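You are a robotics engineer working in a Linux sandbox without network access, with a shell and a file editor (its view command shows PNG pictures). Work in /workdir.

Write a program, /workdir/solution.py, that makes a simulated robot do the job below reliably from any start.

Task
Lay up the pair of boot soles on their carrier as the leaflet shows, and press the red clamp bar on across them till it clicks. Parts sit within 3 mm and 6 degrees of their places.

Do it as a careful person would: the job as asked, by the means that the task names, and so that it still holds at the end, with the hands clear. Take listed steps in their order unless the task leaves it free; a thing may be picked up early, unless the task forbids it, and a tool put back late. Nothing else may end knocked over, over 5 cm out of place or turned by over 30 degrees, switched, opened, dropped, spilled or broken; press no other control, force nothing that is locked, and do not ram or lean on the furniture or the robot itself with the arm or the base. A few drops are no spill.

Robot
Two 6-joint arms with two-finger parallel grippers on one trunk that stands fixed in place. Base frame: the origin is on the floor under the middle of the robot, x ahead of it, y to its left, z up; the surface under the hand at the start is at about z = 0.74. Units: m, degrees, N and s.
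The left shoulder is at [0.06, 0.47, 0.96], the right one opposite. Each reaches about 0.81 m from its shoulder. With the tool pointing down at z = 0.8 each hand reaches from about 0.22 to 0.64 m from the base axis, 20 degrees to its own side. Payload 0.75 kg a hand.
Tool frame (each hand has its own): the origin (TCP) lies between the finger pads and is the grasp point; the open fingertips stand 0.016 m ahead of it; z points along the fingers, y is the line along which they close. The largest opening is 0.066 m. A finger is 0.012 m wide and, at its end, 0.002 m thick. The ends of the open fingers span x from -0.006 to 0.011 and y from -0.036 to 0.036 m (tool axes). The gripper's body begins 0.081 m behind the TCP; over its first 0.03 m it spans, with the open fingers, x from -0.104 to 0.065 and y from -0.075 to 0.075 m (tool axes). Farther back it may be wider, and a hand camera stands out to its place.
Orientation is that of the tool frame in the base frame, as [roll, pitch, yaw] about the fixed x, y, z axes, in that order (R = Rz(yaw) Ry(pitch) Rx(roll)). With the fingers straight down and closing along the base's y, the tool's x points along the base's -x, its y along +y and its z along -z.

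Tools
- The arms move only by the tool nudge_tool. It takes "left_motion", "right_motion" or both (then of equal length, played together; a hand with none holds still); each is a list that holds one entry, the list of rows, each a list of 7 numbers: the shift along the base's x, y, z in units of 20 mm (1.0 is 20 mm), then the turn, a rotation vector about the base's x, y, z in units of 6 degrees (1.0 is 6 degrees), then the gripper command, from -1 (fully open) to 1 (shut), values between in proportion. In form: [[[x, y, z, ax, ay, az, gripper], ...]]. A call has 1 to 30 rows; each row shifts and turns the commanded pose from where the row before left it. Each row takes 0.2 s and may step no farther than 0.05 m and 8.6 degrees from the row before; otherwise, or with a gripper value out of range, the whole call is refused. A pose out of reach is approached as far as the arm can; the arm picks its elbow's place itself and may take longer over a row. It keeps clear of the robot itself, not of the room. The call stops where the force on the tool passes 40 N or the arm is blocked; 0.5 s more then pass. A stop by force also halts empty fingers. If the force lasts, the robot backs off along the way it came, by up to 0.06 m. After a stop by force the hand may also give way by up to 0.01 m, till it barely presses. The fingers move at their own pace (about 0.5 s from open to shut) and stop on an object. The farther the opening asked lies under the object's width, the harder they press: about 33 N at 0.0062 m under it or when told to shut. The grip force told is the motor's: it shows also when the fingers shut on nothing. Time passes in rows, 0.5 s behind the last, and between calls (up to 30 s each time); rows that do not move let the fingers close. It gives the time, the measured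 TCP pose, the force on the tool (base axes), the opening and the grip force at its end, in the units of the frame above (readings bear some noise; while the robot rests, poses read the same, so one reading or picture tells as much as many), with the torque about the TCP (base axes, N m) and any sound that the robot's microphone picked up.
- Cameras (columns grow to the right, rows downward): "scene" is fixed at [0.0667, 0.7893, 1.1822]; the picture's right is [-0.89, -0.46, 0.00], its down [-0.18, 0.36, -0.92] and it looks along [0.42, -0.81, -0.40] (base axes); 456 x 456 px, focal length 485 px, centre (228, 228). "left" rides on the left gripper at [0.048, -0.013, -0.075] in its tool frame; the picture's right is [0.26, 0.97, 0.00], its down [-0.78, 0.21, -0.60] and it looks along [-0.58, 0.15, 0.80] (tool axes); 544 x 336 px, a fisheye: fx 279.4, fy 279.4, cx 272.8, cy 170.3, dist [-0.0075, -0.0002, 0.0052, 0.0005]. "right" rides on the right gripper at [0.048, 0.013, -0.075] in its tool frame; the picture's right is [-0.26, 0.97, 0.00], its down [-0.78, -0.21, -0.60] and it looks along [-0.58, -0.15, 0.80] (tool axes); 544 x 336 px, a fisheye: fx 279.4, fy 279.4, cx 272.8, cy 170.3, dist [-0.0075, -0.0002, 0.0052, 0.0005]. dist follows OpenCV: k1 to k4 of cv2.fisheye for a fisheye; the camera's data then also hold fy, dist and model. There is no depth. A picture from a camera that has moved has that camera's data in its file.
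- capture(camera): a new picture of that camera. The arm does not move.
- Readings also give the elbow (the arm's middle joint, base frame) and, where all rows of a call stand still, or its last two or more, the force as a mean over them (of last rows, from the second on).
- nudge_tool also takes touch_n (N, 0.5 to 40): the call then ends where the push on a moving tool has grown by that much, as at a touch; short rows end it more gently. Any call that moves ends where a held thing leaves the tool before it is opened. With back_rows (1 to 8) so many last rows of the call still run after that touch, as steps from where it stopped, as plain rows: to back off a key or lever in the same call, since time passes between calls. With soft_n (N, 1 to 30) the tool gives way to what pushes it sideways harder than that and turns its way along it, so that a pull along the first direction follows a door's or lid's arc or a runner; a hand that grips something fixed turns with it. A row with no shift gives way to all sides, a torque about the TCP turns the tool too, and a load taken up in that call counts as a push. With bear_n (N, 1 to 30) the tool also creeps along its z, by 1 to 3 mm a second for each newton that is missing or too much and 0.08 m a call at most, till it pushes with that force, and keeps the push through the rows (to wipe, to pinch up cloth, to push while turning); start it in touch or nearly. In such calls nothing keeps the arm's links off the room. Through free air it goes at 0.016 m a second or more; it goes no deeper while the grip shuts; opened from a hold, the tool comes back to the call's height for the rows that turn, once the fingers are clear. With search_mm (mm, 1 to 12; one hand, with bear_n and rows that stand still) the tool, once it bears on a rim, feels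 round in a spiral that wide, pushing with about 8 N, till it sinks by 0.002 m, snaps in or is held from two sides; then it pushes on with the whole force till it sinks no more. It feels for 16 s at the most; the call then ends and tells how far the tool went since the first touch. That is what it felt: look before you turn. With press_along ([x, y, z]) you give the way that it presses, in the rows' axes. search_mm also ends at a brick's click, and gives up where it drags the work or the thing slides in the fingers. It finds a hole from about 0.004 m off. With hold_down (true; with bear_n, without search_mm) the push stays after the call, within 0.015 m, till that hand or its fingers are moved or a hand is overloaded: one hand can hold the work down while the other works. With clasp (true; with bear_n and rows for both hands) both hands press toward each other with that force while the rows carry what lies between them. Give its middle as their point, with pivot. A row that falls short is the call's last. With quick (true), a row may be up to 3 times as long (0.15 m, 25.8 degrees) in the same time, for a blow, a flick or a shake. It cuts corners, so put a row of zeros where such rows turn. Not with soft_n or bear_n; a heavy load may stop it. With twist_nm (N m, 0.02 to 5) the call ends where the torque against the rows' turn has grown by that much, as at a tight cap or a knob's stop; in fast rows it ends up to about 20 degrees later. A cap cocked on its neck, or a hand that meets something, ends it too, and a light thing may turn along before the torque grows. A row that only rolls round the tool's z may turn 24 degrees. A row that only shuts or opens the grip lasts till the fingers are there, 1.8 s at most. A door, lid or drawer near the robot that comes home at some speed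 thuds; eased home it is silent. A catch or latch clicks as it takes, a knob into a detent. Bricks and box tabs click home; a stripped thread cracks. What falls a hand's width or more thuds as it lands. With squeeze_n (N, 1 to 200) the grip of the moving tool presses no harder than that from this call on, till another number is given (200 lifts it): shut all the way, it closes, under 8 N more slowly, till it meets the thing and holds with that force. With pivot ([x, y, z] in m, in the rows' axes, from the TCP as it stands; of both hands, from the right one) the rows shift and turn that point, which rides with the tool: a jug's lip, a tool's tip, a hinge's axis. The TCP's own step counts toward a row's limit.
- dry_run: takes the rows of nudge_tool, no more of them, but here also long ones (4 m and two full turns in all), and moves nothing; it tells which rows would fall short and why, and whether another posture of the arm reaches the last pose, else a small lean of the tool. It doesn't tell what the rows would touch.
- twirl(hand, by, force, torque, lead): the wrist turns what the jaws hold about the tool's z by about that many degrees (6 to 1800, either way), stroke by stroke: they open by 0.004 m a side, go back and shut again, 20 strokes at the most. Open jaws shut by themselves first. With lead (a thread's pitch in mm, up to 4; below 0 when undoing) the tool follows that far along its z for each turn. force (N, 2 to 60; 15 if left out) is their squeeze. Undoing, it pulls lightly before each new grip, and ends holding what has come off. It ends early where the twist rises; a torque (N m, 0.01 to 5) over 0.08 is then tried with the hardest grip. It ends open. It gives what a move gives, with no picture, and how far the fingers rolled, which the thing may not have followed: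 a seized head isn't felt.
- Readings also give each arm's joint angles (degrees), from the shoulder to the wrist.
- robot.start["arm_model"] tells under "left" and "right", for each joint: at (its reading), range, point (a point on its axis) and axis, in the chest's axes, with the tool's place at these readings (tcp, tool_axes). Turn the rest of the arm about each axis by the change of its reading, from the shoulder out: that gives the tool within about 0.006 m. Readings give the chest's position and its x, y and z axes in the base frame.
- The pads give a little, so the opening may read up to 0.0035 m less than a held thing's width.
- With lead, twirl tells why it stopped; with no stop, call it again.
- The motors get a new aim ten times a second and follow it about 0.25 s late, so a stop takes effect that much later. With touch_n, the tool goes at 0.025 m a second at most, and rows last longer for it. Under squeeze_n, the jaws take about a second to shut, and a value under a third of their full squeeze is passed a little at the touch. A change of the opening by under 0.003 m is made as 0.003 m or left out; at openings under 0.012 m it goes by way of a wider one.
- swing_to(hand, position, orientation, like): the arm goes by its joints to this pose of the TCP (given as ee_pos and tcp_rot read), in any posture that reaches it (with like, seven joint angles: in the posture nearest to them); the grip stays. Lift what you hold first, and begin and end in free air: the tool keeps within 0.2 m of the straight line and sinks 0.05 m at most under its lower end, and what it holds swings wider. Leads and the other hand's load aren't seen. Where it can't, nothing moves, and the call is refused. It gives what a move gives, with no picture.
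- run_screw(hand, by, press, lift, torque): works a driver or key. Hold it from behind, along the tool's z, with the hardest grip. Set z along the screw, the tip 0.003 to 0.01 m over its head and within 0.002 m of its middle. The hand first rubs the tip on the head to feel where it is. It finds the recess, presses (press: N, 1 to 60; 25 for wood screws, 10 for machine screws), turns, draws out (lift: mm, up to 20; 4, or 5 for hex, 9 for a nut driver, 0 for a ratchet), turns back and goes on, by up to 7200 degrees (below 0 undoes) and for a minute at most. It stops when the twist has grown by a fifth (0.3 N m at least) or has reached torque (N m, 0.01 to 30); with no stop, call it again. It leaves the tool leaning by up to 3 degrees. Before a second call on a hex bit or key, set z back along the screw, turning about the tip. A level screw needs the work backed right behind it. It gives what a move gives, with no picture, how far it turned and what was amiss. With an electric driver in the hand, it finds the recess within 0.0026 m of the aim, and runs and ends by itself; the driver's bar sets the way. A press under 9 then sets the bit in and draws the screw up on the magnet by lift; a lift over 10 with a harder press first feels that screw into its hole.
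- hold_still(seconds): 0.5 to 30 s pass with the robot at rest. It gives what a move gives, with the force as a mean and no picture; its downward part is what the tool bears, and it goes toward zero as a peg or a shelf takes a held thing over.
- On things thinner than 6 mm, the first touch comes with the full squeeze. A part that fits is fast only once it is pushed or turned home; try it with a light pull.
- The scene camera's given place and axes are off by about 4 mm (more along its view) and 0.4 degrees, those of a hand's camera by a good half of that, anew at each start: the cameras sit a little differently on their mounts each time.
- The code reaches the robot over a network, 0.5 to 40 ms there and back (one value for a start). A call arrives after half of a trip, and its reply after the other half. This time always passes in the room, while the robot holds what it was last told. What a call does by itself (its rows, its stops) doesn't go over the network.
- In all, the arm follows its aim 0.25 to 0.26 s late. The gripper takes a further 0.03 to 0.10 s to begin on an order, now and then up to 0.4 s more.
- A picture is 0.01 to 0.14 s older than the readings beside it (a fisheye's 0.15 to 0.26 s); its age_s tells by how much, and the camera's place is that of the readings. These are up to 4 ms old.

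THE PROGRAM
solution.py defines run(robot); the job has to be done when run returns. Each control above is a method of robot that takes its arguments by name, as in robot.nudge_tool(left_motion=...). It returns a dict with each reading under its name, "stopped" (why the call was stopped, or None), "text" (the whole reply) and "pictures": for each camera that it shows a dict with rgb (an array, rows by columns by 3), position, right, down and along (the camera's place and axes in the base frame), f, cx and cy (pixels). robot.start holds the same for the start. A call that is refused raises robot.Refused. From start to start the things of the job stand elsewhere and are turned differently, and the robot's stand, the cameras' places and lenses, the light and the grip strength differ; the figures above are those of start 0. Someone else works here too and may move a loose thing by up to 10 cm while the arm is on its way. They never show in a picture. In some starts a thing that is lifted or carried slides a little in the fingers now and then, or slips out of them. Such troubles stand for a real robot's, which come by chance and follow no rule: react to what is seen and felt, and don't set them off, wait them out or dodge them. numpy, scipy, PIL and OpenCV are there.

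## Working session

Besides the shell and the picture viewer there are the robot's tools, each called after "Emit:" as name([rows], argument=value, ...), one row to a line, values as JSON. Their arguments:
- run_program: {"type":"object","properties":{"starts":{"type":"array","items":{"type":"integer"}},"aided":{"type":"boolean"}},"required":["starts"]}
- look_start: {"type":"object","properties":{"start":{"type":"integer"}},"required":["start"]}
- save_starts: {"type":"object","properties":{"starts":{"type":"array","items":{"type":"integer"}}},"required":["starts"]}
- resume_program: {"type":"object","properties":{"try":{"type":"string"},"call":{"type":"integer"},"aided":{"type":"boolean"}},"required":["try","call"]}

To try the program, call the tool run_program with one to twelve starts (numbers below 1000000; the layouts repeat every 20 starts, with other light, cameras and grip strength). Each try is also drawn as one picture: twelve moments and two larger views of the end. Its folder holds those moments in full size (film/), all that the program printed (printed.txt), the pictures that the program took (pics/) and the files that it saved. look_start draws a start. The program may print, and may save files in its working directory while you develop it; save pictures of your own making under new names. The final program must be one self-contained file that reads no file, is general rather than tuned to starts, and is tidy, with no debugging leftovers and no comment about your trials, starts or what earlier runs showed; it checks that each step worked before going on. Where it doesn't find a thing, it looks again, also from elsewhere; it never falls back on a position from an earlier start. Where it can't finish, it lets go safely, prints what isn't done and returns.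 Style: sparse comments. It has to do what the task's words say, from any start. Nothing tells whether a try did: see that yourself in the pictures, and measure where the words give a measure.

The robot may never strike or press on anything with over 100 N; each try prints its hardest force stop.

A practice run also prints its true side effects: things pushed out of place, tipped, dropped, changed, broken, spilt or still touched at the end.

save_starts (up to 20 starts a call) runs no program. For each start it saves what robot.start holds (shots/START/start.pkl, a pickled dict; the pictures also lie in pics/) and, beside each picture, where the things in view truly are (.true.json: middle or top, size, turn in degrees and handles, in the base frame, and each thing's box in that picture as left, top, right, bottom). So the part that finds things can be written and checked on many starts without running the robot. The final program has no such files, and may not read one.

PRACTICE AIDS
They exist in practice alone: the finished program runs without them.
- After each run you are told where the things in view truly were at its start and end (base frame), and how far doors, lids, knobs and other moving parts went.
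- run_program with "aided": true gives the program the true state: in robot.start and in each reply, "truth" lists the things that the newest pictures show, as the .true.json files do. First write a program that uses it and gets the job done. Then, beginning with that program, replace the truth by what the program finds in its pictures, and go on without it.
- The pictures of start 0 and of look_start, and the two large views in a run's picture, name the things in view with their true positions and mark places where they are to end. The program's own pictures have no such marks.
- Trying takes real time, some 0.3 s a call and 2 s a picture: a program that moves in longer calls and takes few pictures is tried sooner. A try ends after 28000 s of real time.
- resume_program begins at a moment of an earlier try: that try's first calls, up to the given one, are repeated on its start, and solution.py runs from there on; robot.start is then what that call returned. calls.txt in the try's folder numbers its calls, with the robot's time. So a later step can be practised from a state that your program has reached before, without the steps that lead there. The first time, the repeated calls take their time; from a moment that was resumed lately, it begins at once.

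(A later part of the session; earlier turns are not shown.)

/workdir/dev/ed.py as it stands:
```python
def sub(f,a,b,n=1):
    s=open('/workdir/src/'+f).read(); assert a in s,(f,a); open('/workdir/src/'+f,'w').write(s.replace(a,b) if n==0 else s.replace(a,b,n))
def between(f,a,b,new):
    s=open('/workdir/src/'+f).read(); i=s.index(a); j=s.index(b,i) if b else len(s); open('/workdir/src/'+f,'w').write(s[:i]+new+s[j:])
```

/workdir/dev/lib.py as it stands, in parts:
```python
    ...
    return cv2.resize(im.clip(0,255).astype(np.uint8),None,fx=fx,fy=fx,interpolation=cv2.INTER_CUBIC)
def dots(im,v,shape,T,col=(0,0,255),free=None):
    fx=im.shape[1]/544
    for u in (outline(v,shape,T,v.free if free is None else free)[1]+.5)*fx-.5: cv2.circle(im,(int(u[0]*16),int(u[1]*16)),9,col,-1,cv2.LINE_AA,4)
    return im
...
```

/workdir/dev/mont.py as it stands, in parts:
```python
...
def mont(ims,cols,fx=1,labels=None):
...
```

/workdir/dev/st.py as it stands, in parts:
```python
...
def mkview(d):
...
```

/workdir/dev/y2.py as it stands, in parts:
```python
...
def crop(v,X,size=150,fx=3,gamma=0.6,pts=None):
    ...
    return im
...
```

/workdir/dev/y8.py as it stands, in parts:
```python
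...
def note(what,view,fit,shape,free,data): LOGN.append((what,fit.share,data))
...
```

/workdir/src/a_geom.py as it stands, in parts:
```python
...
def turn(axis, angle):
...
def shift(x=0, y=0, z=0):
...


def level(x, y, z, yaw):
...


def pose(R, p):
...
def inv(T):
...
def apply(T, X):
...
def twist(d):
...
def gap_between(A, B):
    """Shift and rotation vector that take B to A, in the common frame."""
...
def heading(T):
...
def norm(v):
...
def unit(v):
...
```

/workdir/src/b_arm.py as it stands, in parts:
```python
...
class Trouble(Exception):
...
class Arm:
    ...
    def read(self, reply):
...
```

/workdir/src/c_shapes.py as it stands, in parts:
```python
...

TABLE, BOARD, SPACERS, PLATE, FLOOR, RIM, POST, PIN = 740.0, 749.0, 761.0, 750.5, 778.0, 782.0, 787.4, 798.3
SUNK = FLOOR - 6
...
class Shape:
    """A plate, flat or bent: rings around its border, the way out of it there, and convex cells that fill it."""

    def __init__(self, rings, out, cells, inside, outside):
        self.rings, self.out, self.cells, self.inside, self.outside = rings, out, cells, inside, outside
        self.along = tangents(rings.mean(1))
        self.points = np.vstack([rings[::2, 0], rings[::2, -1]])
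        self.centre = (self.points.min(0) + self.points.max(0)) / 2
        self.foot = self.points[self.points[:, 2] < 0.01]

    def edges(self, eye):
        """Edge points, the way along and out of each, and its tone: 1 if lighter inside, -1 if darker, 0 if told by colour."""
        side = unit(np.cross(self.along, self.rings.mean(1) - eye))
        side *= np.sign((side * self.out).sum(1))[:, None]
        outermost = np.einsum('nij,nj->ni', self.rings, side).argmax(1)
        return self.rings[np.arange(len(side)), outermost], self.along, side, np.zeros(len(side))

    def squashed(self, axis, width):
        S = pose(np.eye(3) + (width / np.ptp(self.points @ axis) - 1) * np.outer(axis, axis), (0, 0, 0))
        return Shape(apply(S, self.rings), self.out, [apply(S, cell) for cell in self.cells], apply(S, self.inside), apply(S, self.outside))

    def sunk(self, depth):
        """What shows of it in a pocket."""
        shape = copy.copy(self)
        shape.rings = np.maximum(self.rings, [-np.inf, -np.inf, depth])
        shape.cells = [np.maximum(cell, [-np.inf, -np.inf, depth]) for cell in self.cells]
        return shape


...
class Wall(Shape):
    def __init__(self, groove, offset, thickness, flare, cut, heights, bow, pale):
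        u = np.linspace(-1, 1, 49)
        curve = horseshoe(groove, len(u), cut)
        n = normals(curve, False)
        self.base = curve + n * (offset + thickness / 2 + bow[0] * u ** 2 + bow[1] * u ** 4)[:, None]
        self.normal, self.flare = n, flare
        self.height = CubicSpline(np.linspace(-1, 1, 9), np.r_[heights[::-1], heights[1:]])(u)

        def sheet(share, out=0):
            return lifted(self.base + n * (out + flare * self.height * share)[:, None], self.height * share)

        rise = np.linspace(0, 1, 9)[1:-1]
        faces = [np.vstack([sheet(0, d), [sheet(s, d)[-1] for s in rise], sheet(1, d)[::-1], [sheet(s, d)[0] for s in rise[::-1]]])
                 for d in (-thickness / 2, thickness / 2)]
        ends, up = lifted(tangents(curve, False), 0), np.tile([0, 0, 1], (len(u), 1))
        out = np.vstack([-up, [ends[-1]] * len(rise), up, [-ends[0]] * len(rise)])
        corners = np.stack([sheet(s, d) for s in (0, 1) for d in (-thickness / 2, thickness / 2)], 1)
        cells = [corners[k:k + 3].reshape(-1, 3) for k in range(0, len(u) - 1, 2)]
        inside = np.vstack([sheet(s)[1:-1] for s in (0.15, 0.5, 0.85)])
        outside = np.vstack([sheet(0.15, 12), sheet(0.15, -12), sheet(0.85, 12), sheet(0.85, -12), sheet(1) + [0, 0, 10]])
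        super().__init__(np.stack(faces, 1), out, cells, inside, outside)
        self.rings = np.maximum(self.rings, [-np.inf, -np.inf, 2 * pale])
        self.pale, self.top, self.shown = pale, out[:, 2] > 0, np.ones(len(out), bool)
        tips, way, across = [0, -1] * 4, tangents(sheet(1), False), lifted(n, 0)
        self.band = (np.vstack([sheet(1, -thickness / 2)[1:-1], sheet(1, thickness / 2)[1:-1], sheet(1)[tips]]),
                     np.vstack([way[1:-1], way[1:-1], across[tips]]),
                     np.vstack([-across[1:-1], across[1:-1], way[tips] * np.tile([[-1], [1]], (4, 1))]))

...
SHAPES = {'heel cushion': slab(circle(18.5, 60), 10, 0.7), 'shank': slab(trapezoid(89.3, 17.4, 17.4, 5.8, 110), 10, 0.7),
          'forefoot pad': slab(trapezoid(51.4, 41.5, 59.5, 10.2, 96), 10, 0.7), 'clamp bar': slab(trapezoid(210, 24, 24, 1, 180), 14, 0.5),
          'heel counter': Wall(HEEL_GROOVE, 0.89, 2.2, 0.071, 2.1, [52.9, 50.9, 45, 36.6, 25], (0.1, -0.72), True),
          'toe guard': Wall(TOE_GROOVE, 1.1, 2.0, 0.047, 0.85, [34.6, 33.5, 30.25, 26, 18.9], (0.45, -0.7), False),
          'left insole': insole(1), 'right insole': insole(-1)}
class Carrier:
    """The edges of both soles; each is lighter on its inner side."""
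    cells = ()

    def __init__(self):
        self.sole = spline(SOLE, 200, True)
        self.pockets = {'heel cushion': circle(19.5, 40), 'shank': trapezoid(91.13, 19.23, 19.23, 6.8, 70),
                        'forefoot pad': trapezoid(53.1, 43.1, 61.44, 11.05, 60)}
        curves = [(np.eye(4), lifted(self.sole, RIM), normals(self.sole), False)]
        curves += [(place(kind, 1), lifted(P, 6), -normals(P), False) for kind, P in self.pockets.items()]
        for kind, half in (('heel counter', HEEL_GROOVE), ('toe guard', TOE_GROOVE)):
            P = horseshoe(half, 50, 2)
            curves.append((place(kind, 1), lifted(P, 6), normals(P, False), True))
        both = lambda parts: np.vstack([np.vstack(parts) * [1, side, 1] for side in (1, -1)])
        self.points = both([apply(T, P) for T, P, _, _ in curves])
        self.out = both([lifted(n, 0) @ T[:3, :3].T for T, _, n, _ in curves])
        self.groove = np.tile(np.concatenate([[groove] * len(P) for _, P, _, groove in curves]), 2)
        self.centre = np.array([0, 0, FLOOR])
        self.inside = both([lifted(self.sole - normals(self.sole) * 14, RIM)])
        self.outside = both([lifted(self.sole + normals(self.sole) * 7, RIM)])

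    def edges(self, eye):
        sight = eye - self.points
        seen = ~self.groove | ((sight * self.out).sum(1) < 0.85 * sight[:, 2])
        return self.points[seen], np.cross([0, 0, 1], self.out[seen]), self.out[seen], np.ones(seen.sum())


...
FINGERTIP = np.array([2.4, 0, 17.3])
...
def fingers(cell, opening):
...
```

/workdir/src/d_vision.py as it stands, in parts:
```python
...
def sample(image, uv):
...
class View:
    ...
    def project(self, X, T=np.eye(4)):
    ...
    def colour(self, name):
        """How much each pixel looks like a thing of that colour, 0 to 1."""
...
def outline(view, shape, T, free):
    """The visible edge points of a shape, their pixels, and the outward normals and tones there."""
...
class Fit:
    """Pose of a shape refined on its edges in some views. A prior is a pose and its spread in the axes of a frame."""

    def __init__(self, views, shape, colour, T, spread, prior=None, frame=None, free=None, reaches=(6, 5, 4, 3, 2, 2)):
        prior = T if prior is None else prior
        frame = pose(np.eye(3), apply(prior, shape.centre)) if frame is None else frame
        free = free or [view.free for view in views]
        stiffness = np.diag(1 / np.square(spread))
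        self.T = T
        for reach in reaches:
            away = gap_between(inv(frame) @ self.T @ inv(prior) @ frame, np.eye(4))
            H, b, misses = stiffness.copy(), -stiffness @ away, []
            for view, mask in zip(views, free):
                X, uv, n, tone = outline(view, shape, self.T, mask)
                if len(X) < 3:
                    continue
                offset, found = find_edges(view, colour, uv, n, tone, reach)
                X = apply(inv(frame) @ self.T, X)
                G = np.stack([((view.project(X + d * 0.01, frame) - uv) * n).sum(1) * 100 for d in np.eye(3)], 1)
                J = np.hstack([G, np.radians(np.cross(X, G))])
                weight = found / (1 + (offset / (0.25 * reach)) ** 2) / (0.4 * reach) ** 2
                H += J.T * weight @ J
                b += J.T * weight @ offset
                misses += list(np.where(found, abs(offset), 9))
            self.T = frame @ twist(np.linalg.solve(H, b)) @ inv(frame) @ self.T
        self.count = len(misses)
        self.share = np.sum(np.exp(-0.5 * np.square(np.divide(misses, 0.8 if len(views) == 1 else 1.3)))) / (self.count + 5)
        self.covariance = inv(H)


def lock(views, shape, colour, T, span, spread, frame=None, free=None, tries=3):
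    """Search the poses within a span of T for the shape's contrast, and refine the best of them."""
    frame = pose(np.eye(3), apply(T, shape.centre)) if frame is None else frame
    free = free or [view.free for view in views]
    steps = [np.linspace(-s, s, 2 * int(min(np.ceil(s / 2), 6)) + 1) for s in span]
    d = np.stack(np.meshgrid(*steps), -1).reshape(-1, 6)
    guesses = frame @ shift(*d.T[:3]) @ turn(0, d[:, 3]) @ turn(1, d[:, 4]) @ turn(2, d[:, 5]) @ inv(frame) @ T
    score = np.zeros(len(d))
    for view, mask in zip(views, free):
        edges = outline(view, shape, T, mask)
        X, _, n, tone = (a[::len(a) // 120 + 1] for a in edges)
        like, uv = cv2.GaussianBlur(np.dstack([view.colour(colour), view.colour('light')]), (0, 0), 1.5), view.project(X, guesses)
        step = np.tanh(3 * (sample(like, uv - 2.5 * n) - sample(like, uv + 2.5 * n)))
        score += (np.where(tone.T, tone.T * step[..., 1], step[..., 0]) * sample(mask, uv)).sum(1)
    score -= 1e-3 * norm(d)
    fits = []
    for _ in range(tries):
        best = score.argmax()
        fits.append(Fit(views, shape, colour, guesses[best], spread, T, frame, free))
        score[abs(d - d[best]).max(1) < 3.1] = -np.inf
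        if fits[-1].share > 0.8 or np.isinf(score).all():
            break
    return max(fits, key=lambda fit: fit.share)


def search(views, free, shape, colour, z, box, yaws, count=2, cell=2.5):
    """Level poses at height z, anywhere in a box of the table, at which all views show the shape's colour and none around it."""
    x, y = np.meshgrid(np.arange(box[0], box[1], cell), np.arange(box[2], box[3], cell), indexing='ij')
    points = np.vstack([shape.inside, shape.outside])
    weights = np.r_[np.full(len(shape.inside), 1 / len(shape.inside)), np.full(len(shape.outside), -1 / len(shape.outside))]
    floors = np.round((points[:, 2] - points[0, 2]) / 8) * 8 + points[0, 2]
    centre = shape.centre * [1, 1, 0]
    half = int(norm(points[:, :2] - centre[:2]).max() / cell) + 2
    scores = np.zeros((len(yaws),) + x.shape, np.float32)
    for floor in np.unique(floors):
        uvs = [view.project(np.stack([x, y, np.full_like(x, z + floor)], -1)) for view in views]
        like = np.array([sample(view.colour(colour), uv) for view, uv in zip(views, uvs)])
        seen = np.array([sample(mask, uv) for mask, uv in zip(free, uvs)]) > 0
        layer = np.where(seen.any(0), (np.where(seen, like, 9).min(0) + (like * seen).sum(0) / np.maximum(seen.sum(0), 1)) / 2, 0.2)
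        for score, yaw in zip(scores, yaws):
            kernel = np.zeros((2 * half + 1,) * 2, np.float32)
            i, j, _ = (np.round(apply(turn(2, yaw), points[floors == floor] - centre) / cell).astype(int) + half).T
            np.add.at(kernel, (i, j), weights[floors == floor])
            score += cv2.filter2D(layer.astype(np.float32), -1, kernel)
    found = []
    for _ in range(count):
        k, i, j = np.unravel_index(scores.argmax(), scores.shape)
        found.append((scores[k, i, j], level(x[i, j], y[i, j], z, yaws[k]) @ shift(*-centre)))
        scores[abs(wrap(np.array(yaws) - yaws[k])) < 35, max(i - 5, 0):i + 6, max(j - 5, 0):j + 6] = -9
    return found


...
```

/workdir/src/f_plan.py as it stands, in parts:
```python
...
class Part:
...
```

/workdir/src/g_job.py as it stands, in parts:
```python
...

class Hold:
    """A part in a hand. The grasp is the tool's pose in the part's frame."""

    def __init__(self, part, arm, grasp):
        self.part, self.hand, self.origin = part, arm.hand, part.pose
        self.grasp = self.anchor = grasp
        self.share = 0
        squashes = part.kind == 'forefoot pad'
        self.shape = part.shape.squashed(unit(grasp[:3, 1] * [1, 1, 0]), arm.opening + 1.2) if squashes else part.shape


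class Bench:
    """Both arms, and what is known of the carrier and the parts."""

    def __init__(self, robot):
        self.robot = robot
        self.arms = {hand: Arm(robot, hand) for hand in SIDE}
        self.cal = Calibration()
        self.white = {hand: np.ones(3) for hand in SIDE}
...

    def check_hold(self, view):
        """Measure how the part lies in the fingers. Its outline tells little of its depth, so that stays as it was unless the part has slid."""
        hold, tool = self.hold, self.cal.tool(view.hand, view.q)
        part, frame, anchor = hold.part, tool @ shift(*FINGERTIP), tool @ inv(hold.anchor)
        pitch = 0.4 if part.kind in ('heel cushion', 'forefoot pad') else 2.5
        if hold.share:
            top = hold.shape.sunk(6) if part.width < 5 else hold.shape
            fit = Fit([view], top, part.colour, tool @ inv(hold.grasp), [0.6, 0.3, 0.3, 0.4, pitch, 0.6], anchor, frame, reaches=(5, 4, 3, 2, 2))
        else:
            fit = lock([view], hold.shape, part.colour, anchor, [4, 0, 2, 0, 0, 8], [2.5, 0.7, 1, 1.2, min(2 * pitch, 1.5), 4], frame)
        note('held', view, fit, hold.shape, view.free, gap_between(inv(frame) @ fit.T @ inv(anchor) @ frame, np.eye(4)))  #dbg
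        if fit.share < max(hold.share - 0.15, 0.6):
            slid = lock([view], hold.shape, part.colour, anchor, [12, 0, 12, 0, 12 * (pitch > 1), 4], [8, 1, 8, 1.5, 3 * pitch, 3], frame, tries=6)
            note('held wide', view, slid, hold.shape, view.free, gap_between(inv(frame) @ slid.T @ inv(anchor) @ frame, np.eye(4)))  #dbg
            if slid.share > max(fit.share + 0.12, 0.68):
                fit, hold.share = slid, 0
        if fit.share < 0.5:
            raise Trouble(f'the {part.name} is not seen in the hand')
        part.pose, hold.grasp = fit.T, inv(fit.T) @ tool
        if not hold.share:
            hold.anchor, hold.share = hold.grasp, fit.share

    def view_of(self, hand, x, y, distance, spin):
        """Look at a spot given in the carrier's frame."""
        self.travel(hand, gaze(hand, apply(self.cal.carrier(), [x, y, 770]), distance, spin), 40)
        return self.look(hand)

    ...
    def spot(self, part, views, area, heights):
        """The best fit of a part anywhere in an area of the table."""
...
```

```bash
cd /workdir; python3 - <<'E'
exec(open('/workdir/dev/ed.py').read())
between('g_job.py','class Hold:','class Bench:','''class Hold:
    """A part in a hand. The grasp is the tool's pose in the part's frame."""

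    def __init__(self, part, arm, grasp):
        self.part, self.hand, self.origin = part, arm.hand, part.pose
        self.grasp = self.anchor = grasp
        self.share = 0
        across, pinch = unit(grasp[:3, 1] * [1, 1, 0]), apply(grasp, [1.5, 0, 13])
        self.shape = part.shape.squashed(across, arm.opening + 1.2) if part.kind == 'forefoot pad' else part.shape
        self.hub = inv(grasp) @ level(*part.shape.hub(pinch), heading(grasp @ turn(2, 90)) - 90)


''')
between('g_job.py','    def check_hold','    def view_of','''    def check_hold(self, view):
        """Measure how the part lies in the fingers. Its outline tells little of its depth, so that stays as it was unless the part has slid."""
        hold, tool = self.hold, self.cal.tool(view.hand, view.q)
        part, hub, anchor = hold.part, tool @ hold.hub, tool @ inv(hold.anchor)
        wall, pitch = isinstance(part.shape, Wall), 0.4 if part.kind in ('heel cushion', 'forefoot pad') else 2.5
        shape = hold.shape.sunk(6) if wall and hold.share else hold.shape
        near, wide = (([0, 0, 6, 0, 6, 10], [1.2, 0.6, 3, 1.2, 4, 6]), ([0, 0, 12, 0, 12, 12], [1.2, 0.6, 8, 1.2, 8, 10])) if wall else (
            ([4, 0, 2, 0, 0, 8], [2.5, 0.7, 1, 1.2, min(2 * pitch, 1.5), 4]), ([12, 0, 12, 0, 12 * (pitch > 1), 4], [8, 1, 8, 1.5, 3 * pitch, 3]))
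        if hold.share:
            fit = Fit([view], shape, part.colour, tool @ inv(hold.grasp), [0.6, 0.3, 0.3, 0.4, pitch, 0.6], anchor, hub, reaches=(5, 4, 3, 2, 2))
        else:
            fit = lock([view], shape, part.colour, anchor, *near, hub, tries=6)
        note('held', view, fit, shape, view.free, gap_between(inv(hub) @ fit.T @ inv(anchor) @ hub, np.eye(4)))  #dbg
        if fit.share < max(hold.share - 0.15, 0.65):
            slid = lock([view], shape, part.colour, anchor, *wide, hub, tries=8)
            note('held wide', view, slid, shape, view.free, gap_between(inv(hub) @ slid.T @ inv(anchor) @ hub, np.eye(4)))  #dbg
            if slid.share > max(fit.share + 0.12, 0.62):
                fit, hold.share = slid, 0
        if fit.share < (0.3 if hold.share else 0.5):
            raise Trouble(f'the {part.name} is not seen in the hand')
        part.pose, hold.grasp = fit.T, inv(fit.T) @ tool
        if not hold.share:
            hold.anchor, hold.share = hold.grasp, fit.share

''')
sub('c_shapes.py','''    def squashed(self''','''    def hub(self, pinch):
        """The point about which it can turn in fingers that hold it at a spot."""
        return pinch

    def squashed(self''')
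sub('c_shapes.py','''    def sunk(self, depth):
        shape = copy.copy(self)
        shape.shown''','''    def hub(self, pinch):
        k = norm(self.base - pinch[:2]).argmin().clip(3, len(self.base) - 4)
        radius = norm(self.base[k + 3] - self.base[k - 3]) / norm(self.normal[k + 3] - self.normal[k - 3])
        return pinch - np.r_[self.normal[k], 0] * min(radius, 120)

    def sunk(self, depth):
        shape = copy.copy(self)
        shape.shown''')
E
(for k in 'toe guard' ; do python3 dev/y8.py "$k" v; done > /tmp/a.txt 2>&1 &
for k in 'heel cushion' shank 'forefoot pad' 'heel counter' insole 'clamp bar'; do python3 dev/y8.py "$k"; done > /tmp/b.txt 2>&1; wait); cat /tmp/a.txt /tmp/b.txt
```

```text
start0 283 l l 35  0.73[ -0.7  -0.5  -5.2  -1.4  -3.6 -10.5]
      287 0.61/0.60 [ 1.7 -0.9 -2.  -0.6 -0.1] t4
      291 0.64/0.64 [ 1.7 -0.3 -0.7  0.4  0.7] t2
      315 0.68 [-0.8  0.2 -0.7 -0.3  0.4] t5
start0 343 r r 35  0.64/0.64[ 0.1 -0.2  3.4 -1.8 -4.2  2.8]
      347 0.54/0.45 [-1.1  2.4 -5.   0.4  1.5] t3
start0 361 r r 35  0.65/0.64[-0.3  0.6 -1.7  0.3  0.3  2.8]
      365 0.51/0.39 [-1.3  1.  -3.4  0.5  0.8] t3
start3 274 l l 20  0.66[-0.7 -0.7  1.6 -0.   0.6 -2.3]
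      278 0.31/0.39 [-1.8 -1.6 -1.7 -1.1  0.8] t0
      282 0.34/0.40 [-2.  -2.6 -1.7 -2.2 -1.1] t2
      286 0.48/0.45 [-2.1 -2.4 -0.9 -2.3 -1.1] t3
start3 302 r r 35  0.61/0.69[-2.9  0.5 -0.3  0.2 -4.9  0.6]
      306 0.66 [-1.2 -0.7 -1.1 -1.5  0.1] t3
      310 0.72 [-1.5 -0.5 -0.7 -1.6  0.5] t3
start3 326 r l 40  0.75[ 2.  -0.4  2.6  1.2  1.2 -4.1]
      330 0.72 [-3.5 -2.  -3.1 -1.3 -0.1] t3
      334 0.69 [-1.9 -3.5 -3.2 -1.3 -0.4] t3
      354 0.63/0.71 [-1.8 -2.8 -3.2 -1.2 -0.4] t3
start5 219 l l 25  0.64/0.60[-0.8 -0.5 -1.9 -0.2  0.7 -3.6]
      223 0.44/0.40 [-0.6 -1.7 -1.7 -3.7 -0.7] t3
start5 237 l l 25  0.51/0.49[-0.3  0.  -0.1 -1.1  3.4 -4.1]
      241 0.32/0.50 [-2.4  0.  -0.2  1.9 -0.4] t2
start5 257 r r 40  0.53/0.54[-2.   0.3 -6.1  1.4 -3.1  1.8]
      261 0.61/0.61 [ 0.9  1.4 -1.8  4.4  2.1] t1
start5 278 r l 35  0.79[-0.5 -0.5 -4.2 -1.5 -0.2 -3.9]
      282 0.79 [-0.2  0.6 -0.8  0.6 -0.2] t3
      286 0.70 [ 1.  -0.1 -1.7  0.8  0. ] t3
      310 0.79 [ 1.1 -0.9  0.5  1.2 -0.6] t2
start5 326 r r 45  0.52/0.47[ 0.8 -0.3 -1.   1.   2.6  0.1]
      330 0.40/0.48 [-0.9 -0.8  0.9 -0.9  0.7] t3
start7 208 l l 30  0.51/0.51[ 0.3 -0.1 -1.3  0.6  0.6 -7.4] 212 LOST
      216 0.42/0.51 [-1.1 -0.8 -4.9  0.8  7.2] t3 220 LOST 224 LOST
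start7 238 l l 30  0.62/0.60[-0.1 -0.   5.7 -0.9  1.5 -4.4]
start7 263 l l 30  0.65/0.64[-0.4 -0.5  1.1 -0.  -3.9 -4.6]
      267 0.50/0.40 [-1.3  0.1 -2.5 -0.1  0.7] t3
start7 282 r r 15  0.64/0.67[ 0.3  0.1 -5.2 -1.1  3.3  2.7] 288 LOST
start7 300 r r 25  0.76[ 0.1  0.7 -1.3  0.3 -4.3  5.3]
      304 0.49/0.42 [-1.7  1.1 -3.1  0.4  0.7] t3
start7 318 r r 25  0.63/0.64[ 0.5  0.7 -0.3  1.6  6.7  3.8]
start8 328 l l -40  0.75[ 0.1  1.2  0.4  1.1 -0.4  5.6]
      332 0.49/0.61 [-2.8  1.9  1.2  2.4  0.1] t2
      336 0.44/0.64 [-6.6  6.1  1.5  7.9 -0.8] t2
      360 0.69 [-2.6  4.1  0.7  3.  -4.3] t5
start8 374 l l -40  0.74[ 0.3  0.7 -0.3  0.8  9.5  2.4]
      378 0.64/0.64 [ 2.2  2.7  1.7  2.1 -2.5] t3
      382 0.64/0.65 [ 1.4  2.7  1.1  1.6 -2.1] t3
      406 0.63/0.64 [ 2.3  2.9  1.3  2.  -2. ] t3
start8 420 l l -40  0.70[-0.1  0.5  1.6  0.4  0.5  0.2]
      424 0.61/0.65 [-1.3  1.5  0.9  2.3  2.6] t1
      428 0.69 [-1.3  1.9  1.5  3.2  0.7] t2
      452 0.53/0.65 [-13.2   8.9  -1.3  14.7   5.4] t3
start8 467 r r -35  0.62/0.65[ 0.4  0.  -2.2 -1.5  2.   2.9]
      471 0.46/0.59 [-3.2 -3.4 -0.5 -3.9  1.1] t3
      475 0.41/0.54 [-0.7 -3.4 -0.4 -4.2  1.6] t4
      495 0.41/0.47 [-1.9 -3.1  0.2 -3.5  1.3] t0
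start14 275 l l -40  0.69[ 1.6  0.9 -1.6  1.5 -1.   5.6]
      279 0.45/0.70 [-1.8  2.6  2.8  3.2 -0.5] t2
      283 0.67 [-2.5  2.5  2.3  3.7 -1.5] t3
      307 0.66 [-3.6  3.5  2.4  4.9 -0.4] t3
start14 322 l r 35  0.58/0.64[-1.4  0.  -6.9 -1.   0.1  8.4]
      326 0.47/0.57 [-1.5  0.   0.7 -0.9 -0.7] t3
      330 0.47/0.60 [-1.2  0.8  0.2 -0.8  0.7] t3
      338 0.37/0.57 [-0.5 -0.3 -1.4 -2.2  1. ] t3
start14 352 l r 35  0.74[ -0.6   0.6   1.4  -0.  -12.9   2.2]
      356 0.61/0.63 [-6.1  0.1  1.2 -0.7  2.4] t1
      360 0.65/0.66 [-6.  -0.1  1.2 -0.6  2. ] t1
      384 0.69 [-5.5  0.2  1.1 -0.7  2.3] t1
start14 410 r r 25  0.54/0.61[-0.2  0.3 -8.2  0.4 -0.4  2.2] 412 LOST
      414 0.31/0.46 [-2.  -1.3  0.5 -1.  -0.2] t2 416 LOST 418 LOST 422 LOST 426 LOST
      430 0.32/0.43 [-0.5 -0.7 -0.4 -2.9  3.3] t0
      442 0.37/0.44 [ 0.3  0.1 -2.7 -0.8  7. ] t4
start14 485 r r 30  485 LOST
start14 550 r r 35  0.54/0.54[-0.3 -0.   3.4 -0.1  0.1 10.3]
toe guard lost 10 share [0.53 0.64]
   pos 54 median [-1.25 -0.28 -0.88 -0.45  0.29] rms [2.61 1.35 2.   1.31 1.76]
   neg 39 median [-1.91  2.44  1.14  2.43 -0.5 ] rms [4.87 4.25 1.45 5.85 2.68]
heel cushion lost 0 share [0.69 0.73]
   pos 17 median [-0.16 -0.2   0.04  0.   -0.47] rms [0.43 0.48 0.53 0.   2.1 ]
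shank lost 1 share [0.8  0.82]
   pos 18 median [-0.15 -0.05  0.82 -0.26 -1.15] rms [0.42 0.44 1.24 0.48 1.44]
forefoot pad lost 0 share [0.63 0.7 ]
   pos 13 median [-0.64 -0.4   0.26 -0.03 -1.14] rms [0.75 0.52 0.9  0.53 1.77]
   neg 2 median [ 0.51 -0.08  0.17 -1.08 -0.21] rms [0.79 0.62 0.58 1.41 0.74]
heel counter lost 0 share [0.79 0.81]
   pos 25 median [ 0.34 -0.09 -1.21 -0.08 -0.2 ] rms [0.59 0.73 1.52 0.67 0.68]
insole lost 0 share [0.88 0.92]
   pos 26 median [-0.54  0.59  1.77  0.07 -0.06] rms [1.03 3.05 2.01 0.61 0.48]
   neg 13 median [-0.51  0.78  0.73 -0.09  0.21] rms [1.1  0.98 0.86 0.53 0.4 ]
clamp bar lost 0 share [0.86 0.9 ]
   pos 9 median [-0.92 -1.17 -0.38  0.08  0.11] rms [0.95 2.25 0.47 0.49 0.33]
```

```bash
cd /workdir; cat > dev/x1.py <<'E'
exec(open('/workdir/dev/y2.py').read().rsplit('if __name__',1)[0])
D=pickle.load(open('/tmp/toe.pkl','rb')); H=[d for d in D if d['mode']=='held']; sh=SHAPES['toe guard']; G=pickle.load(open('/tmp/G.pkl','rb'))
for d in H[:25:2]:
    v=mkview(d['views'][0]); T=d['tool']@G[d['id']]
    X,uv,n,tone=outline(v,sh,T,v.free); m=tone[:,0]>0; uv,n=uv[m],n[m]
    L=np.exp(np.log(v.rgb/v.white+6).mean(2)).astype(np.float32)
    print(d['id'],len(uv))
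    for k in np.linspace(0,len(uv)-1,5).astype(int)[[0,2,4]]: print('   ',sample(L,uv[k]-n[k]*np.arange(-6,9)[:,None]).round().astype(int))
E
python3 dev/x1.py
```

```text
('019_start0', 283) 28
    [33 33 33 32 31 29 37 79 94 84 77 76 74 71 67]
    [ 38  37  37  37  36  35  58  86  86  96 113 114 116 117 115]
    [137 143 107  73  65  73  93 110 108 107 104 102 134 150 151]
('019_start0', 361) 27
    [57 59 59 58 59 60 59 58 57 64 77 84 84 83 83]
    [ 50  51  50  50  49  51  64  71  79 151 197 200 196 197 198]
    [ 97  98  97  98  97  95  87  82  79  76  72  69  75 103 114]
('019_start3', 302) 35
    [ 51  51  52  53  51  55  69  88  91  90  86  93 143 177 183]
    [ 49  48  50  49  47  49  63  76  88 148 171 171 171 170 171]
    [129 130 131 133 133 122 103  99 103 104 104 102  93  77  93]
('019_start5', 219) 31
    [ 44  45  47  47  47  47  61  99 104 102 102 102 101  99  96]
    [ 56  57  57  57  56  63  96 108 106 106 106 107 107 105 106]
    [120 121 125 105  79  68  58  44  36  35  36  36  34  34  33]
('019_start5', 257) 34
    [59 61 62 61 61 61 65 71 72 70 71 72 75 84 86]
    [ 56  56  55  56  56  57  64  73 108 164 181 179 180 180 179]
    [143 145 146 146 141 122  90  76  81  81  81  77  80 102 134]
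('019_start5', 326) 27
    [ 51  50  50  52  52  57  68  77  78  79  79  82  92 100 100]
    [42 43 40 41 44 44 55 69 71 57 36 31 28 29 41]
    [89 89 90 89 87 83 83 89 92 92 93 92 86 80 75]
('019_start7', 238) 24
    [ 41  42  44  45  45  45  51  82 117 130 168 206 209 209 209]
    [ 49  48  48  48  48  57  84 106 105 107 155 206 214 212 209]
    [100 111 115 116 117 116 123 153 190 194 191 192 195 198 200]
('019_start7', 282) 0Traceback (most recent call last):
  File "/workdir/dev/x1.py", line 8, in <module>
    for k in np.linspace(0,len(uv)-1,5).astype(int)[[0,2,4]]: print('   ',sample(L,uv[k]-n[k]*np.arange(-6,9)[:,None]).round().astype(int))
                                                                                   ~~^^^
IndexError: index 0 is out of bounds for axis 0 with size 0
```

```bash
cd /workdir; python3 - <<'E'
exec(open('/workdir/dev/ed.py').read())
between('d_vision.py','def lock(','def search(','''def lock(views, shape, colour, T, span, spread, frame=None, free=None, tries=3):
    """Search the poses within a span of T for the shape's contrast, and refine the best of them."""
    frame = pose(np.eye(3), apply(T, shape.centre)) if frame is None else frame
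    free = free or [view.free for view in views]
    steps = [np.linspace(-s, s, 2 * int(min(np.ceil(s / 2), 6)) + 1) for s in span]
    d = np.stack(np.meshgrid(*steps), -1).reshape(-1, 6)
    guesses = frame @ shift(*d.T[:3]) @ turn(0, d[:, 3]) @ turn(1, d[:, 4]) @ turn(2, d[:, 5]) @ inv(frame) @ T
    score, grain = np.zeros(len(d)), shape.grain
    for view, mask in zip(views, free):
        edges = outline(view, shape, T, mask)
        X, _, n, tone = (a[::len(a) // 120 + 1] for a in edges)
        like, uv = cv2.GaussianBlur(np.dstack([view.colour(colour), view.colour('light')]), (0, 0), 1.5 * grain), view.project(X, guesses)
        step = np.tanh(3 / grain ** GAIN * (sample(like, uv - 2.5 * grain * n) - sample(like, uv + 2.5 * grain * n)))
        score += (np.where(tone.T, tone.T * step[..., 1], step[..., 0]) * sample(mask, uv)).sum(1)
    score -= 1e-3 * norm(d)
    fits = []
    for _ in range(tries):
        best = score.argmax()
        fits.append(Fit(views, shape, colour, guesses[best], spread, T, frame, free))
        score[abs(d - d[best]).max(1) < 3.1] = -np.inf
        if fits[-1].share > 0.8 or np.isinf(score).all():
            break
    return max(fits, key=lambda fit: fit.share)


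''')
sub('d_vision.py',"free=None, reaches=(6, 5, 4, 3, 2, 2)):","free=None):")
sub('d_vision.py',"        for reach in reaches:","        for reach in np.maximum(np.array([6, 5, 4, 3, 2, 2]) * shape.grain, 2):")
sub('g_job.py',", anchor, hub, reaches=(5, 4, 3, 2, 2))",", anchor, hub)")
sub('c_shapes.py','''and convex cells that fill it."""
''','''and convex cells that fill it."""
    grain = 1
''')
sub('c_shapes.py','''    cells = ()

''','''    cells, grain = (), 1

''')
sub('c_shapes.py','''    cells = ()
    centre = FINGERTIP''','''    cells, grain = (), 1
    centre = FINGERTIP''')
sub('c_shapes.py',"        self.pale, self.top, self.shown = pale,","        self.grain = 1 if pale else GRAIN\n        self.pale, self.top, self.shown = pale,")
sub('c_shapes.py',"TABLE, BOARD,","import os; GRAIN, GAIN = float(os.environ.get('GRAIN',.5)), float(os.environ.get('GAIN',1))\nTABLE, BOARD,")
E
for a in "0.5 1" "0.5 2"; do set -- $a; (GRAIN=$1 GAIN=$2 python3 dev/y8.py 'toe guard' > /tmp/o_$1_$2.txt 2>&1 &) ; done; sleep 75; for a in "0.35 1" "0.65 2"; do set -- $a; (GRAIN=$1 GAIN=$2 python3 dev/y8.py 'toe guard' > /tmp/o_$1_$2.txt 2>&1 &) ; done; sleep 80; tail -n 4 /tmp/o_*
```

```text
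==> /tmp/o_0.35_1.txt <==
toe guard lost 15 share [0.55 0.63]
   pos 55 median [-1.11 -0.1  -0.89  0.12  0.16] rms [2.59 1.56 2.03 1.86 1.25]
   neg 38 median [-5.09  3.96  0.58  6.75  1.94] rms [6.88 6.36 2.04 8.93 3.7 ]

==> /tmp/o_0.5_1.txt <==
toe guard lost 11 share [0.56 0.65]
   pos 59 median [-1.02 -0.07 -1.76 -0.15  0.34] rms [2.5  1.38 2.25 1.55 1.3 ]
   neg 39 median [-2.81  3.88  0.91  4.72 -1.1 ] rms [4.6  4.23 2.02 5.9  2.41]

==> /tmp/o_0.5_2.txt <==
toe guard lost 12 share [0.55 0.64]
   pos 58 median [-1.13 -0.02 -1.95 -0.11  0.32] rms [2.56 1.45 2.38 1.78 1.55]
   neg 39 median [-3.87  4.01  0.55  5.5  -0.13] rms [7.07 6.14 2.21 8.69 2.23]

==> /tmp/o_0.65_2.txt <==
toe guard lost 16 share [0.55 0.64]
   pos 54 median [-1.03 -0.06 -1.21  0.01  0.29] rms [2.59 1.44 2.16 1.77 1.9 ]
   neg 39 median [-0.94  2.68  1.2   3.1  -1.06] rms [2.95 3.25 2.1  4.21 3.12]
```

```bash
cd /workdir; cat > dev/x2.py <<'E'
exec(open('/workdir/dev/y2.py').read().rsplit('if __name__',1)[0])
import types
G=pickle.load(open('/tmp/G.pkl','rb')); sh=SHAPES['toe guard']; ims=[]
for rn in ['019_start%d'%k for k in (0,3,5,7,8,14)]:
  for lean,opening,cur in pickle.load(open(f'/tmp/seq_{rn}_toe guard.pkl','rb')):
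    n=cur[0]; d=n['v']; v=mkview(d); v.T=n['viewT']; tool=n['tool']
    if (rn,n['call']) not in G: continue
    fr=tool@shift(*FINGERTIP); anchor=inv(fr@twist(n['data'])@inv(fr))@n['T']
    part=Part('toe guard',1); part.pose=anchor
    hold=Hold(part,types.SimpleNamespace(hand=v.hand,opening=opening),inv(anchor)@tool); hub=tool@hold.hub
    g=lambda T:gap_between(inv(hub)@T@inv(anchor)@hub,np.eye(4)).round(1)
    T=tool@G[rn,n['call']]; f0=Fit([v],sh,'black',T,[9]*6); f1=Fit([v],sh,'black',T,[1.2,.6,8,1.2,8,10],anchor,hub)
    f2=lock([v],sh,'black',anchor,[0, 0, 12, 0, 12, 12], [1.2, 0.6, 8, 1.2, 8, 10],hub,tries=8)
    print(rn[9:],n['call'],lean,'%.2f'%f0.share,g(f0.T),'%.2f'%f1.share,'%.2f'%f2.share,g(f2.T))
    if f1.share-f2.share>.08: ims.append(crop(v,apply(T,sh.centre),200,2.4,pts=outline(v,sh,f2.T,v.free)[1]))
cv2.imwrite('/workdir/v/a.png',mont(ims[:6],3))
E
python3 dev/x2.py
```

```text
0 283 35 0.73 [ -0.7  -0.5  -5.4  -1.4  -3.5 -10.7] 0.74 0.56 [  0.1  -0.1  -8.9  -0.7   0.  -10.6]
0 343 35 0.71 [ 1.8  1.7  5.7 -1.7 -3.1  1.6] 0.70 0.64 [ 0.2 -0.1  3.5 -1.7 -4.2  2.7]
0 361 35 0.51 [ 0.4 -0.5 -1.4  3.4  0.8  2.1] 0.57 0.66 [-0.4  0.5 -1.9  0.1  0.3  2.9]
3 274 20 0.74 [-1.  -0.8  2.2 -0.2 -0.  -0.2] 0.74 0.65 [-0.7 -0.7  1.7  0.   0.5 -2.1]
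3 302 35 0.80 [-3.6  0.6  0.   0.5 -4.4 -1.4] 0.80 0.56 [-1.1  0.9 -0.5  1.3 -0.2 -2.5]
3 326 40 0.78 [ 3.4 -1.7  4.5  0.7  1.7 -3.2] 0.75 0.75 [ 2.  -0.4  2.6  1.2  1.1 -4.1]
5 219 25 0.77 [-1.2 -0.7 -0.8 -0.7 -0.   0.6] 0.76 0.63 [-0.8 -0.6 -1.4 -0.   0.5 -2.6]
5 237 25 0.68 [-3.4  0.  -0.7  0.2 -0.7 -0.6] 0.67 0.47 [-0.5  0.   0.1 -1.   3.  -3. ]
5 257 40 0.70 [-4.   0.5 -5.8  1.7 -1.7 -2.2] 0.69 0.54 [-2.3  0.1 -6.3  1.2 -3.   1.5]
5 278 35 0.79 [-0.3 -0.7 -3.9 -1.9 -0.1 -3.5] 0.79 0.79 [-0.6 -0.5 -4.3 -1.5 -0.2 -4. ]
5 326 45 0.66 [0.1 1.2 0.5 0.1 0.6 1.1] 0.66 0.66 [-0.5  0.8 -0.1 -0.3  0.2  1.5]
7 208 30 0.66 [-1.  -1.1  2.5  0.4 -3.7 -4.4] 0.67 0.56 [-1.   0.6  1.1 -0.  -3.  -7.9]
7 238 30 0.60 [ 0.1 -0.4  6.2 -1.1  1.4 -4.3] 0.61 0.60 [-0.1 -0.1  5.7 -0.8  1.4 -4.5]
7 263 30 0.56 [ 1.3 -0.6  3.9 -4.2 -3.  -3.4] 0.58 0.65 [-0.3 -0.6  1.2  0.  -3.8 -4.6]
7 282 15 0.66 [ 0.   0.4 -6.9 -1.6  3.2  2.4] 0.66 0.66 [ 0.3  0.2 -5.8 -1.1  3.3  2.6]
7 300 25 0.77 [ 0.4  1.1 -0.7  0.6 -4.1  5.1] 0.76 0.76 [ 0.1  0.7 -1.4  0.3 -4.3  5.3]
7 318 25 0.65 [0.7 0.9 0.2 1.8 6.6 3.6] 0.64 0.64 [ 0.5  0.7 -0.3  1.6  6.7  3.8]
8 328 -40 0.76 [-0.1  1.2  0.6  1.2 -0.4  5.8] 0.70 0.63 [ 0.2  0.2 -0.4  1.2 -0.1  2.2]
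8 374 -40 0.76 [-1.3  1.3 -0.1  0.8  8.   4.8] 0.78 0.77 [ 0.  -0.1 -0.6  1.  10.5 -1.3]
8 420 -40 0.70 [-0.1  0.5  1.6  0.4  0.5  0.2] 0.70 0.68 [-0.1  0.5  1.6  0.4  0.6  0.1]
8 467 -35 0.66 [ 2.6 -0.4 -2.  -1.8  0.7 -3.4] 0.63 0.61 [ 0.5 -0.  -2.5 -1.   1.5  3.3]
14 275 -40 0.72 [ 1.9  0.9 -1.7  1.5 -0.9  5.4] 0.71 0.67 [ 1.5  0.9 -1.6  1.5 -1.2  5.9]
14 322 35 0.76 [-1.1  0.7 -5.4  0.4 -0.2  5. ] 0.76 0.64 [-1.3  0.  -7.  -1.1  0.3  9.2]
14 352 35 0.75 [ -0.1   1.2   2.4   0.1 -12.7   1.8] 0.74 0.74 [ -0.7   0.5   1.4  -0.  -13.    2.2]
14 410 25 0.82 [-1.5  0.8 -3.6  1.2 -4.2  2.2] 0.82 0.61 [-0.1  0.4 -8.2  0.4 -0.4  2.2]
14 485 30 0.41 [ 7.  -4.2 -9.5 -2.2  4.8  1.7] 0.36 0.35 [ -0.8   0.3  -8.8   0.5  -7.4 -12. ]
14 550 35 0.62 [-1.2  1.2  7.3 -0.2 -3.2  9.8] 0.63 0.55 [-0.4 -0.2  3.2 -0.   0.1 10.3]
```

View /workdir/v/a.png

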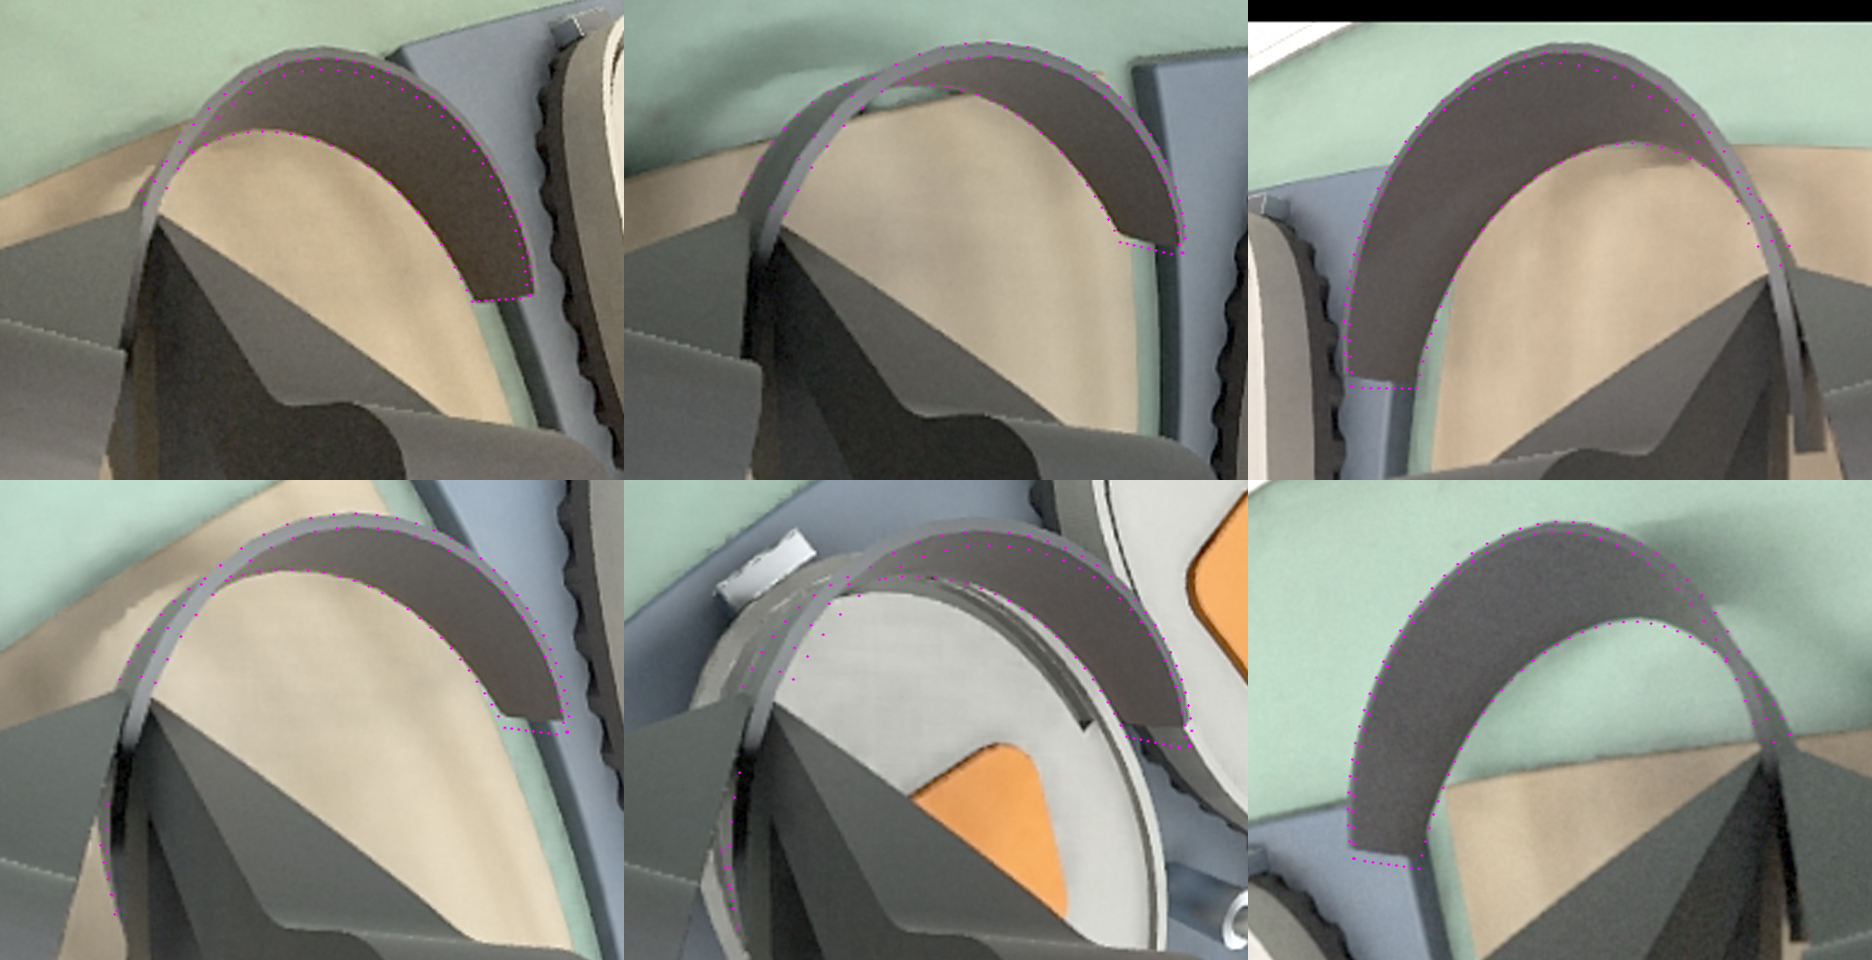

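```bash
cd /workdir; python3 - <<'E'
exec(open('/workdir/dev/ed.py').read())
between('d_vision.py','def lock(','def search(','''JITTER = np.vstack([np.zeros(6), np.random.default_rng(0).normal(size=(200, 6))])


def lock(views, shape, colour, T, span, spread, frame=None, free=None, tries=3):
    """Search the poses within a span of T for the shape's contrast, and refine the best of them."""
    frame = pose(np.eye(3), apply(T, shape.centre)) if frame is None else frame
    free = free or [view.free for view in views]
    moved = lambda d: frame @ shift(*d.T[:3]) @ turn(0, d.T[3]) @ turn(1, d.T[4]) @ turn(2, d.T[5]) @ inv(frame) @ T
    likes = [cv2.GaussianBlur(np.dstack([view.colour(colour), view.colour('light')]), (0, 0), 1.5 * shape.grain) for view in views]

    def contrast(d, about):
        score = -0.5 * np.square(d / spread).sum(1)
        for view, mask, like in zip(views, free, likes):
            X, _, n, tone = (a[::len(a) // 200 + 1] for a in outline(view, shape, about, mask))
            uv, n = view.project(X, moved(d)), 2.5 * shape.grain * n
            step = np.tanh(3 / shape.grain ** GAIN * (sample(like, uv - n) - sample(like, uv + n)))
            score += (np.where(tone.T, tone.T * step[..., 1], step[..., 0]) * sample(mask, uv)).sum(1)
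        return score

    grid = np.stack(np.meshgrid(*[np.linspace(-s, s, 2 * int(min(np.ceil(s / 2), 6)) + 1) for s in span]), -1).reshape(-1, 6)
    score, fits = contrast(grid, T), []
    for _ in range(tries):
        best = grid[score.argmax()]
        score[abs(grid - best).max(1) < 3.1] = -np.inf
        for scale in (1, 1, 0.6, 0.4) * (shape.grain < 1):
            near = best + JITTER * scale * np.minimum(spread, 2) / 1.5
            best = near[contrast(near, moved(best)).argmax()]
        fits.append(Fit(views, shape, colour, moved(best), spread, T, frame, free))
        if fits[-1].share > 0.8 or np.isinf(score).all():
            break
    return max(fits, key=lambda fit: fit.share)


''')
sub('c_shapes.py',"rise = np.linspace(0, 1, 9)[1:-1]","rise = np.linspace(0.1, 0.9, 18)")
E
sed -i 's/\[1.2,.6,8,1.2,8,10\]/[2,.8,8,1.2,8,10]/; s/\[1.2, 0.6, 8, 1.2, 8, 10\]/[2,.8,8,1.2,8,10]/' dev/x2.py
cat >> dev/x2.py <<'E'
E
for a in "0.5 1" "0.5 2" "0.65 1" "0.65 2"; do set -- $a; echo $a; GRAIN=$1 GAIN=$2 python3 dev/x2.py | sed 's/\[[^]]*\]//g' | awk '{d=$6-$5; printf "%.2f ", d; s+=$6} END{print "mean",s/NR}'; done
```

```text
0.5 1
0.00 -0.08 0.07 0.00 0.00 0.00 0.00 -0.13 0.00 0.00 0.00 0.12 -0.01 0.03 0.01 0.00 -0.01 0.01 -0.02 0.02 0.00 0.00 0.00 0.01 -0.01 0.17 -0.11 mean 0.712963
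0.5 2
0.00 -0.06 0.07 0.00 0.00 0.00 0.00 -0.10 0.00 0.00 0.01 0.11 -0.05 -0.08 0.01 0.00 -0.01 0.01 -0.01 0.00 0.00 0.00 0.00 0.01 -0.01 0.21 -0.11 mean 0.71037
0.65 1
0.00 -0.07 0.08 0.00 0.00 -0.01 0.00 -0.13 0.00 0.00 0.01 0.11 -0.04 -0.05 0.01 -0.16 -0.01 0.01 -0.01 0.02 0.02 0.00 0.00 0.01 0.00 0.21 -0.12 mean 0.705185
0.65 2
0.00 -0.07 0.03 0.00 0.00 -0.01 0.00 -0.13 0.00 0.00 -0.13 0.11 -0.05 -0.05 0.01 -0.16 0.00 0.00 -0.01 0.02 0.00 0.00 0.00 0.01 0.00 0.21 0.01 mean 0.701852
```

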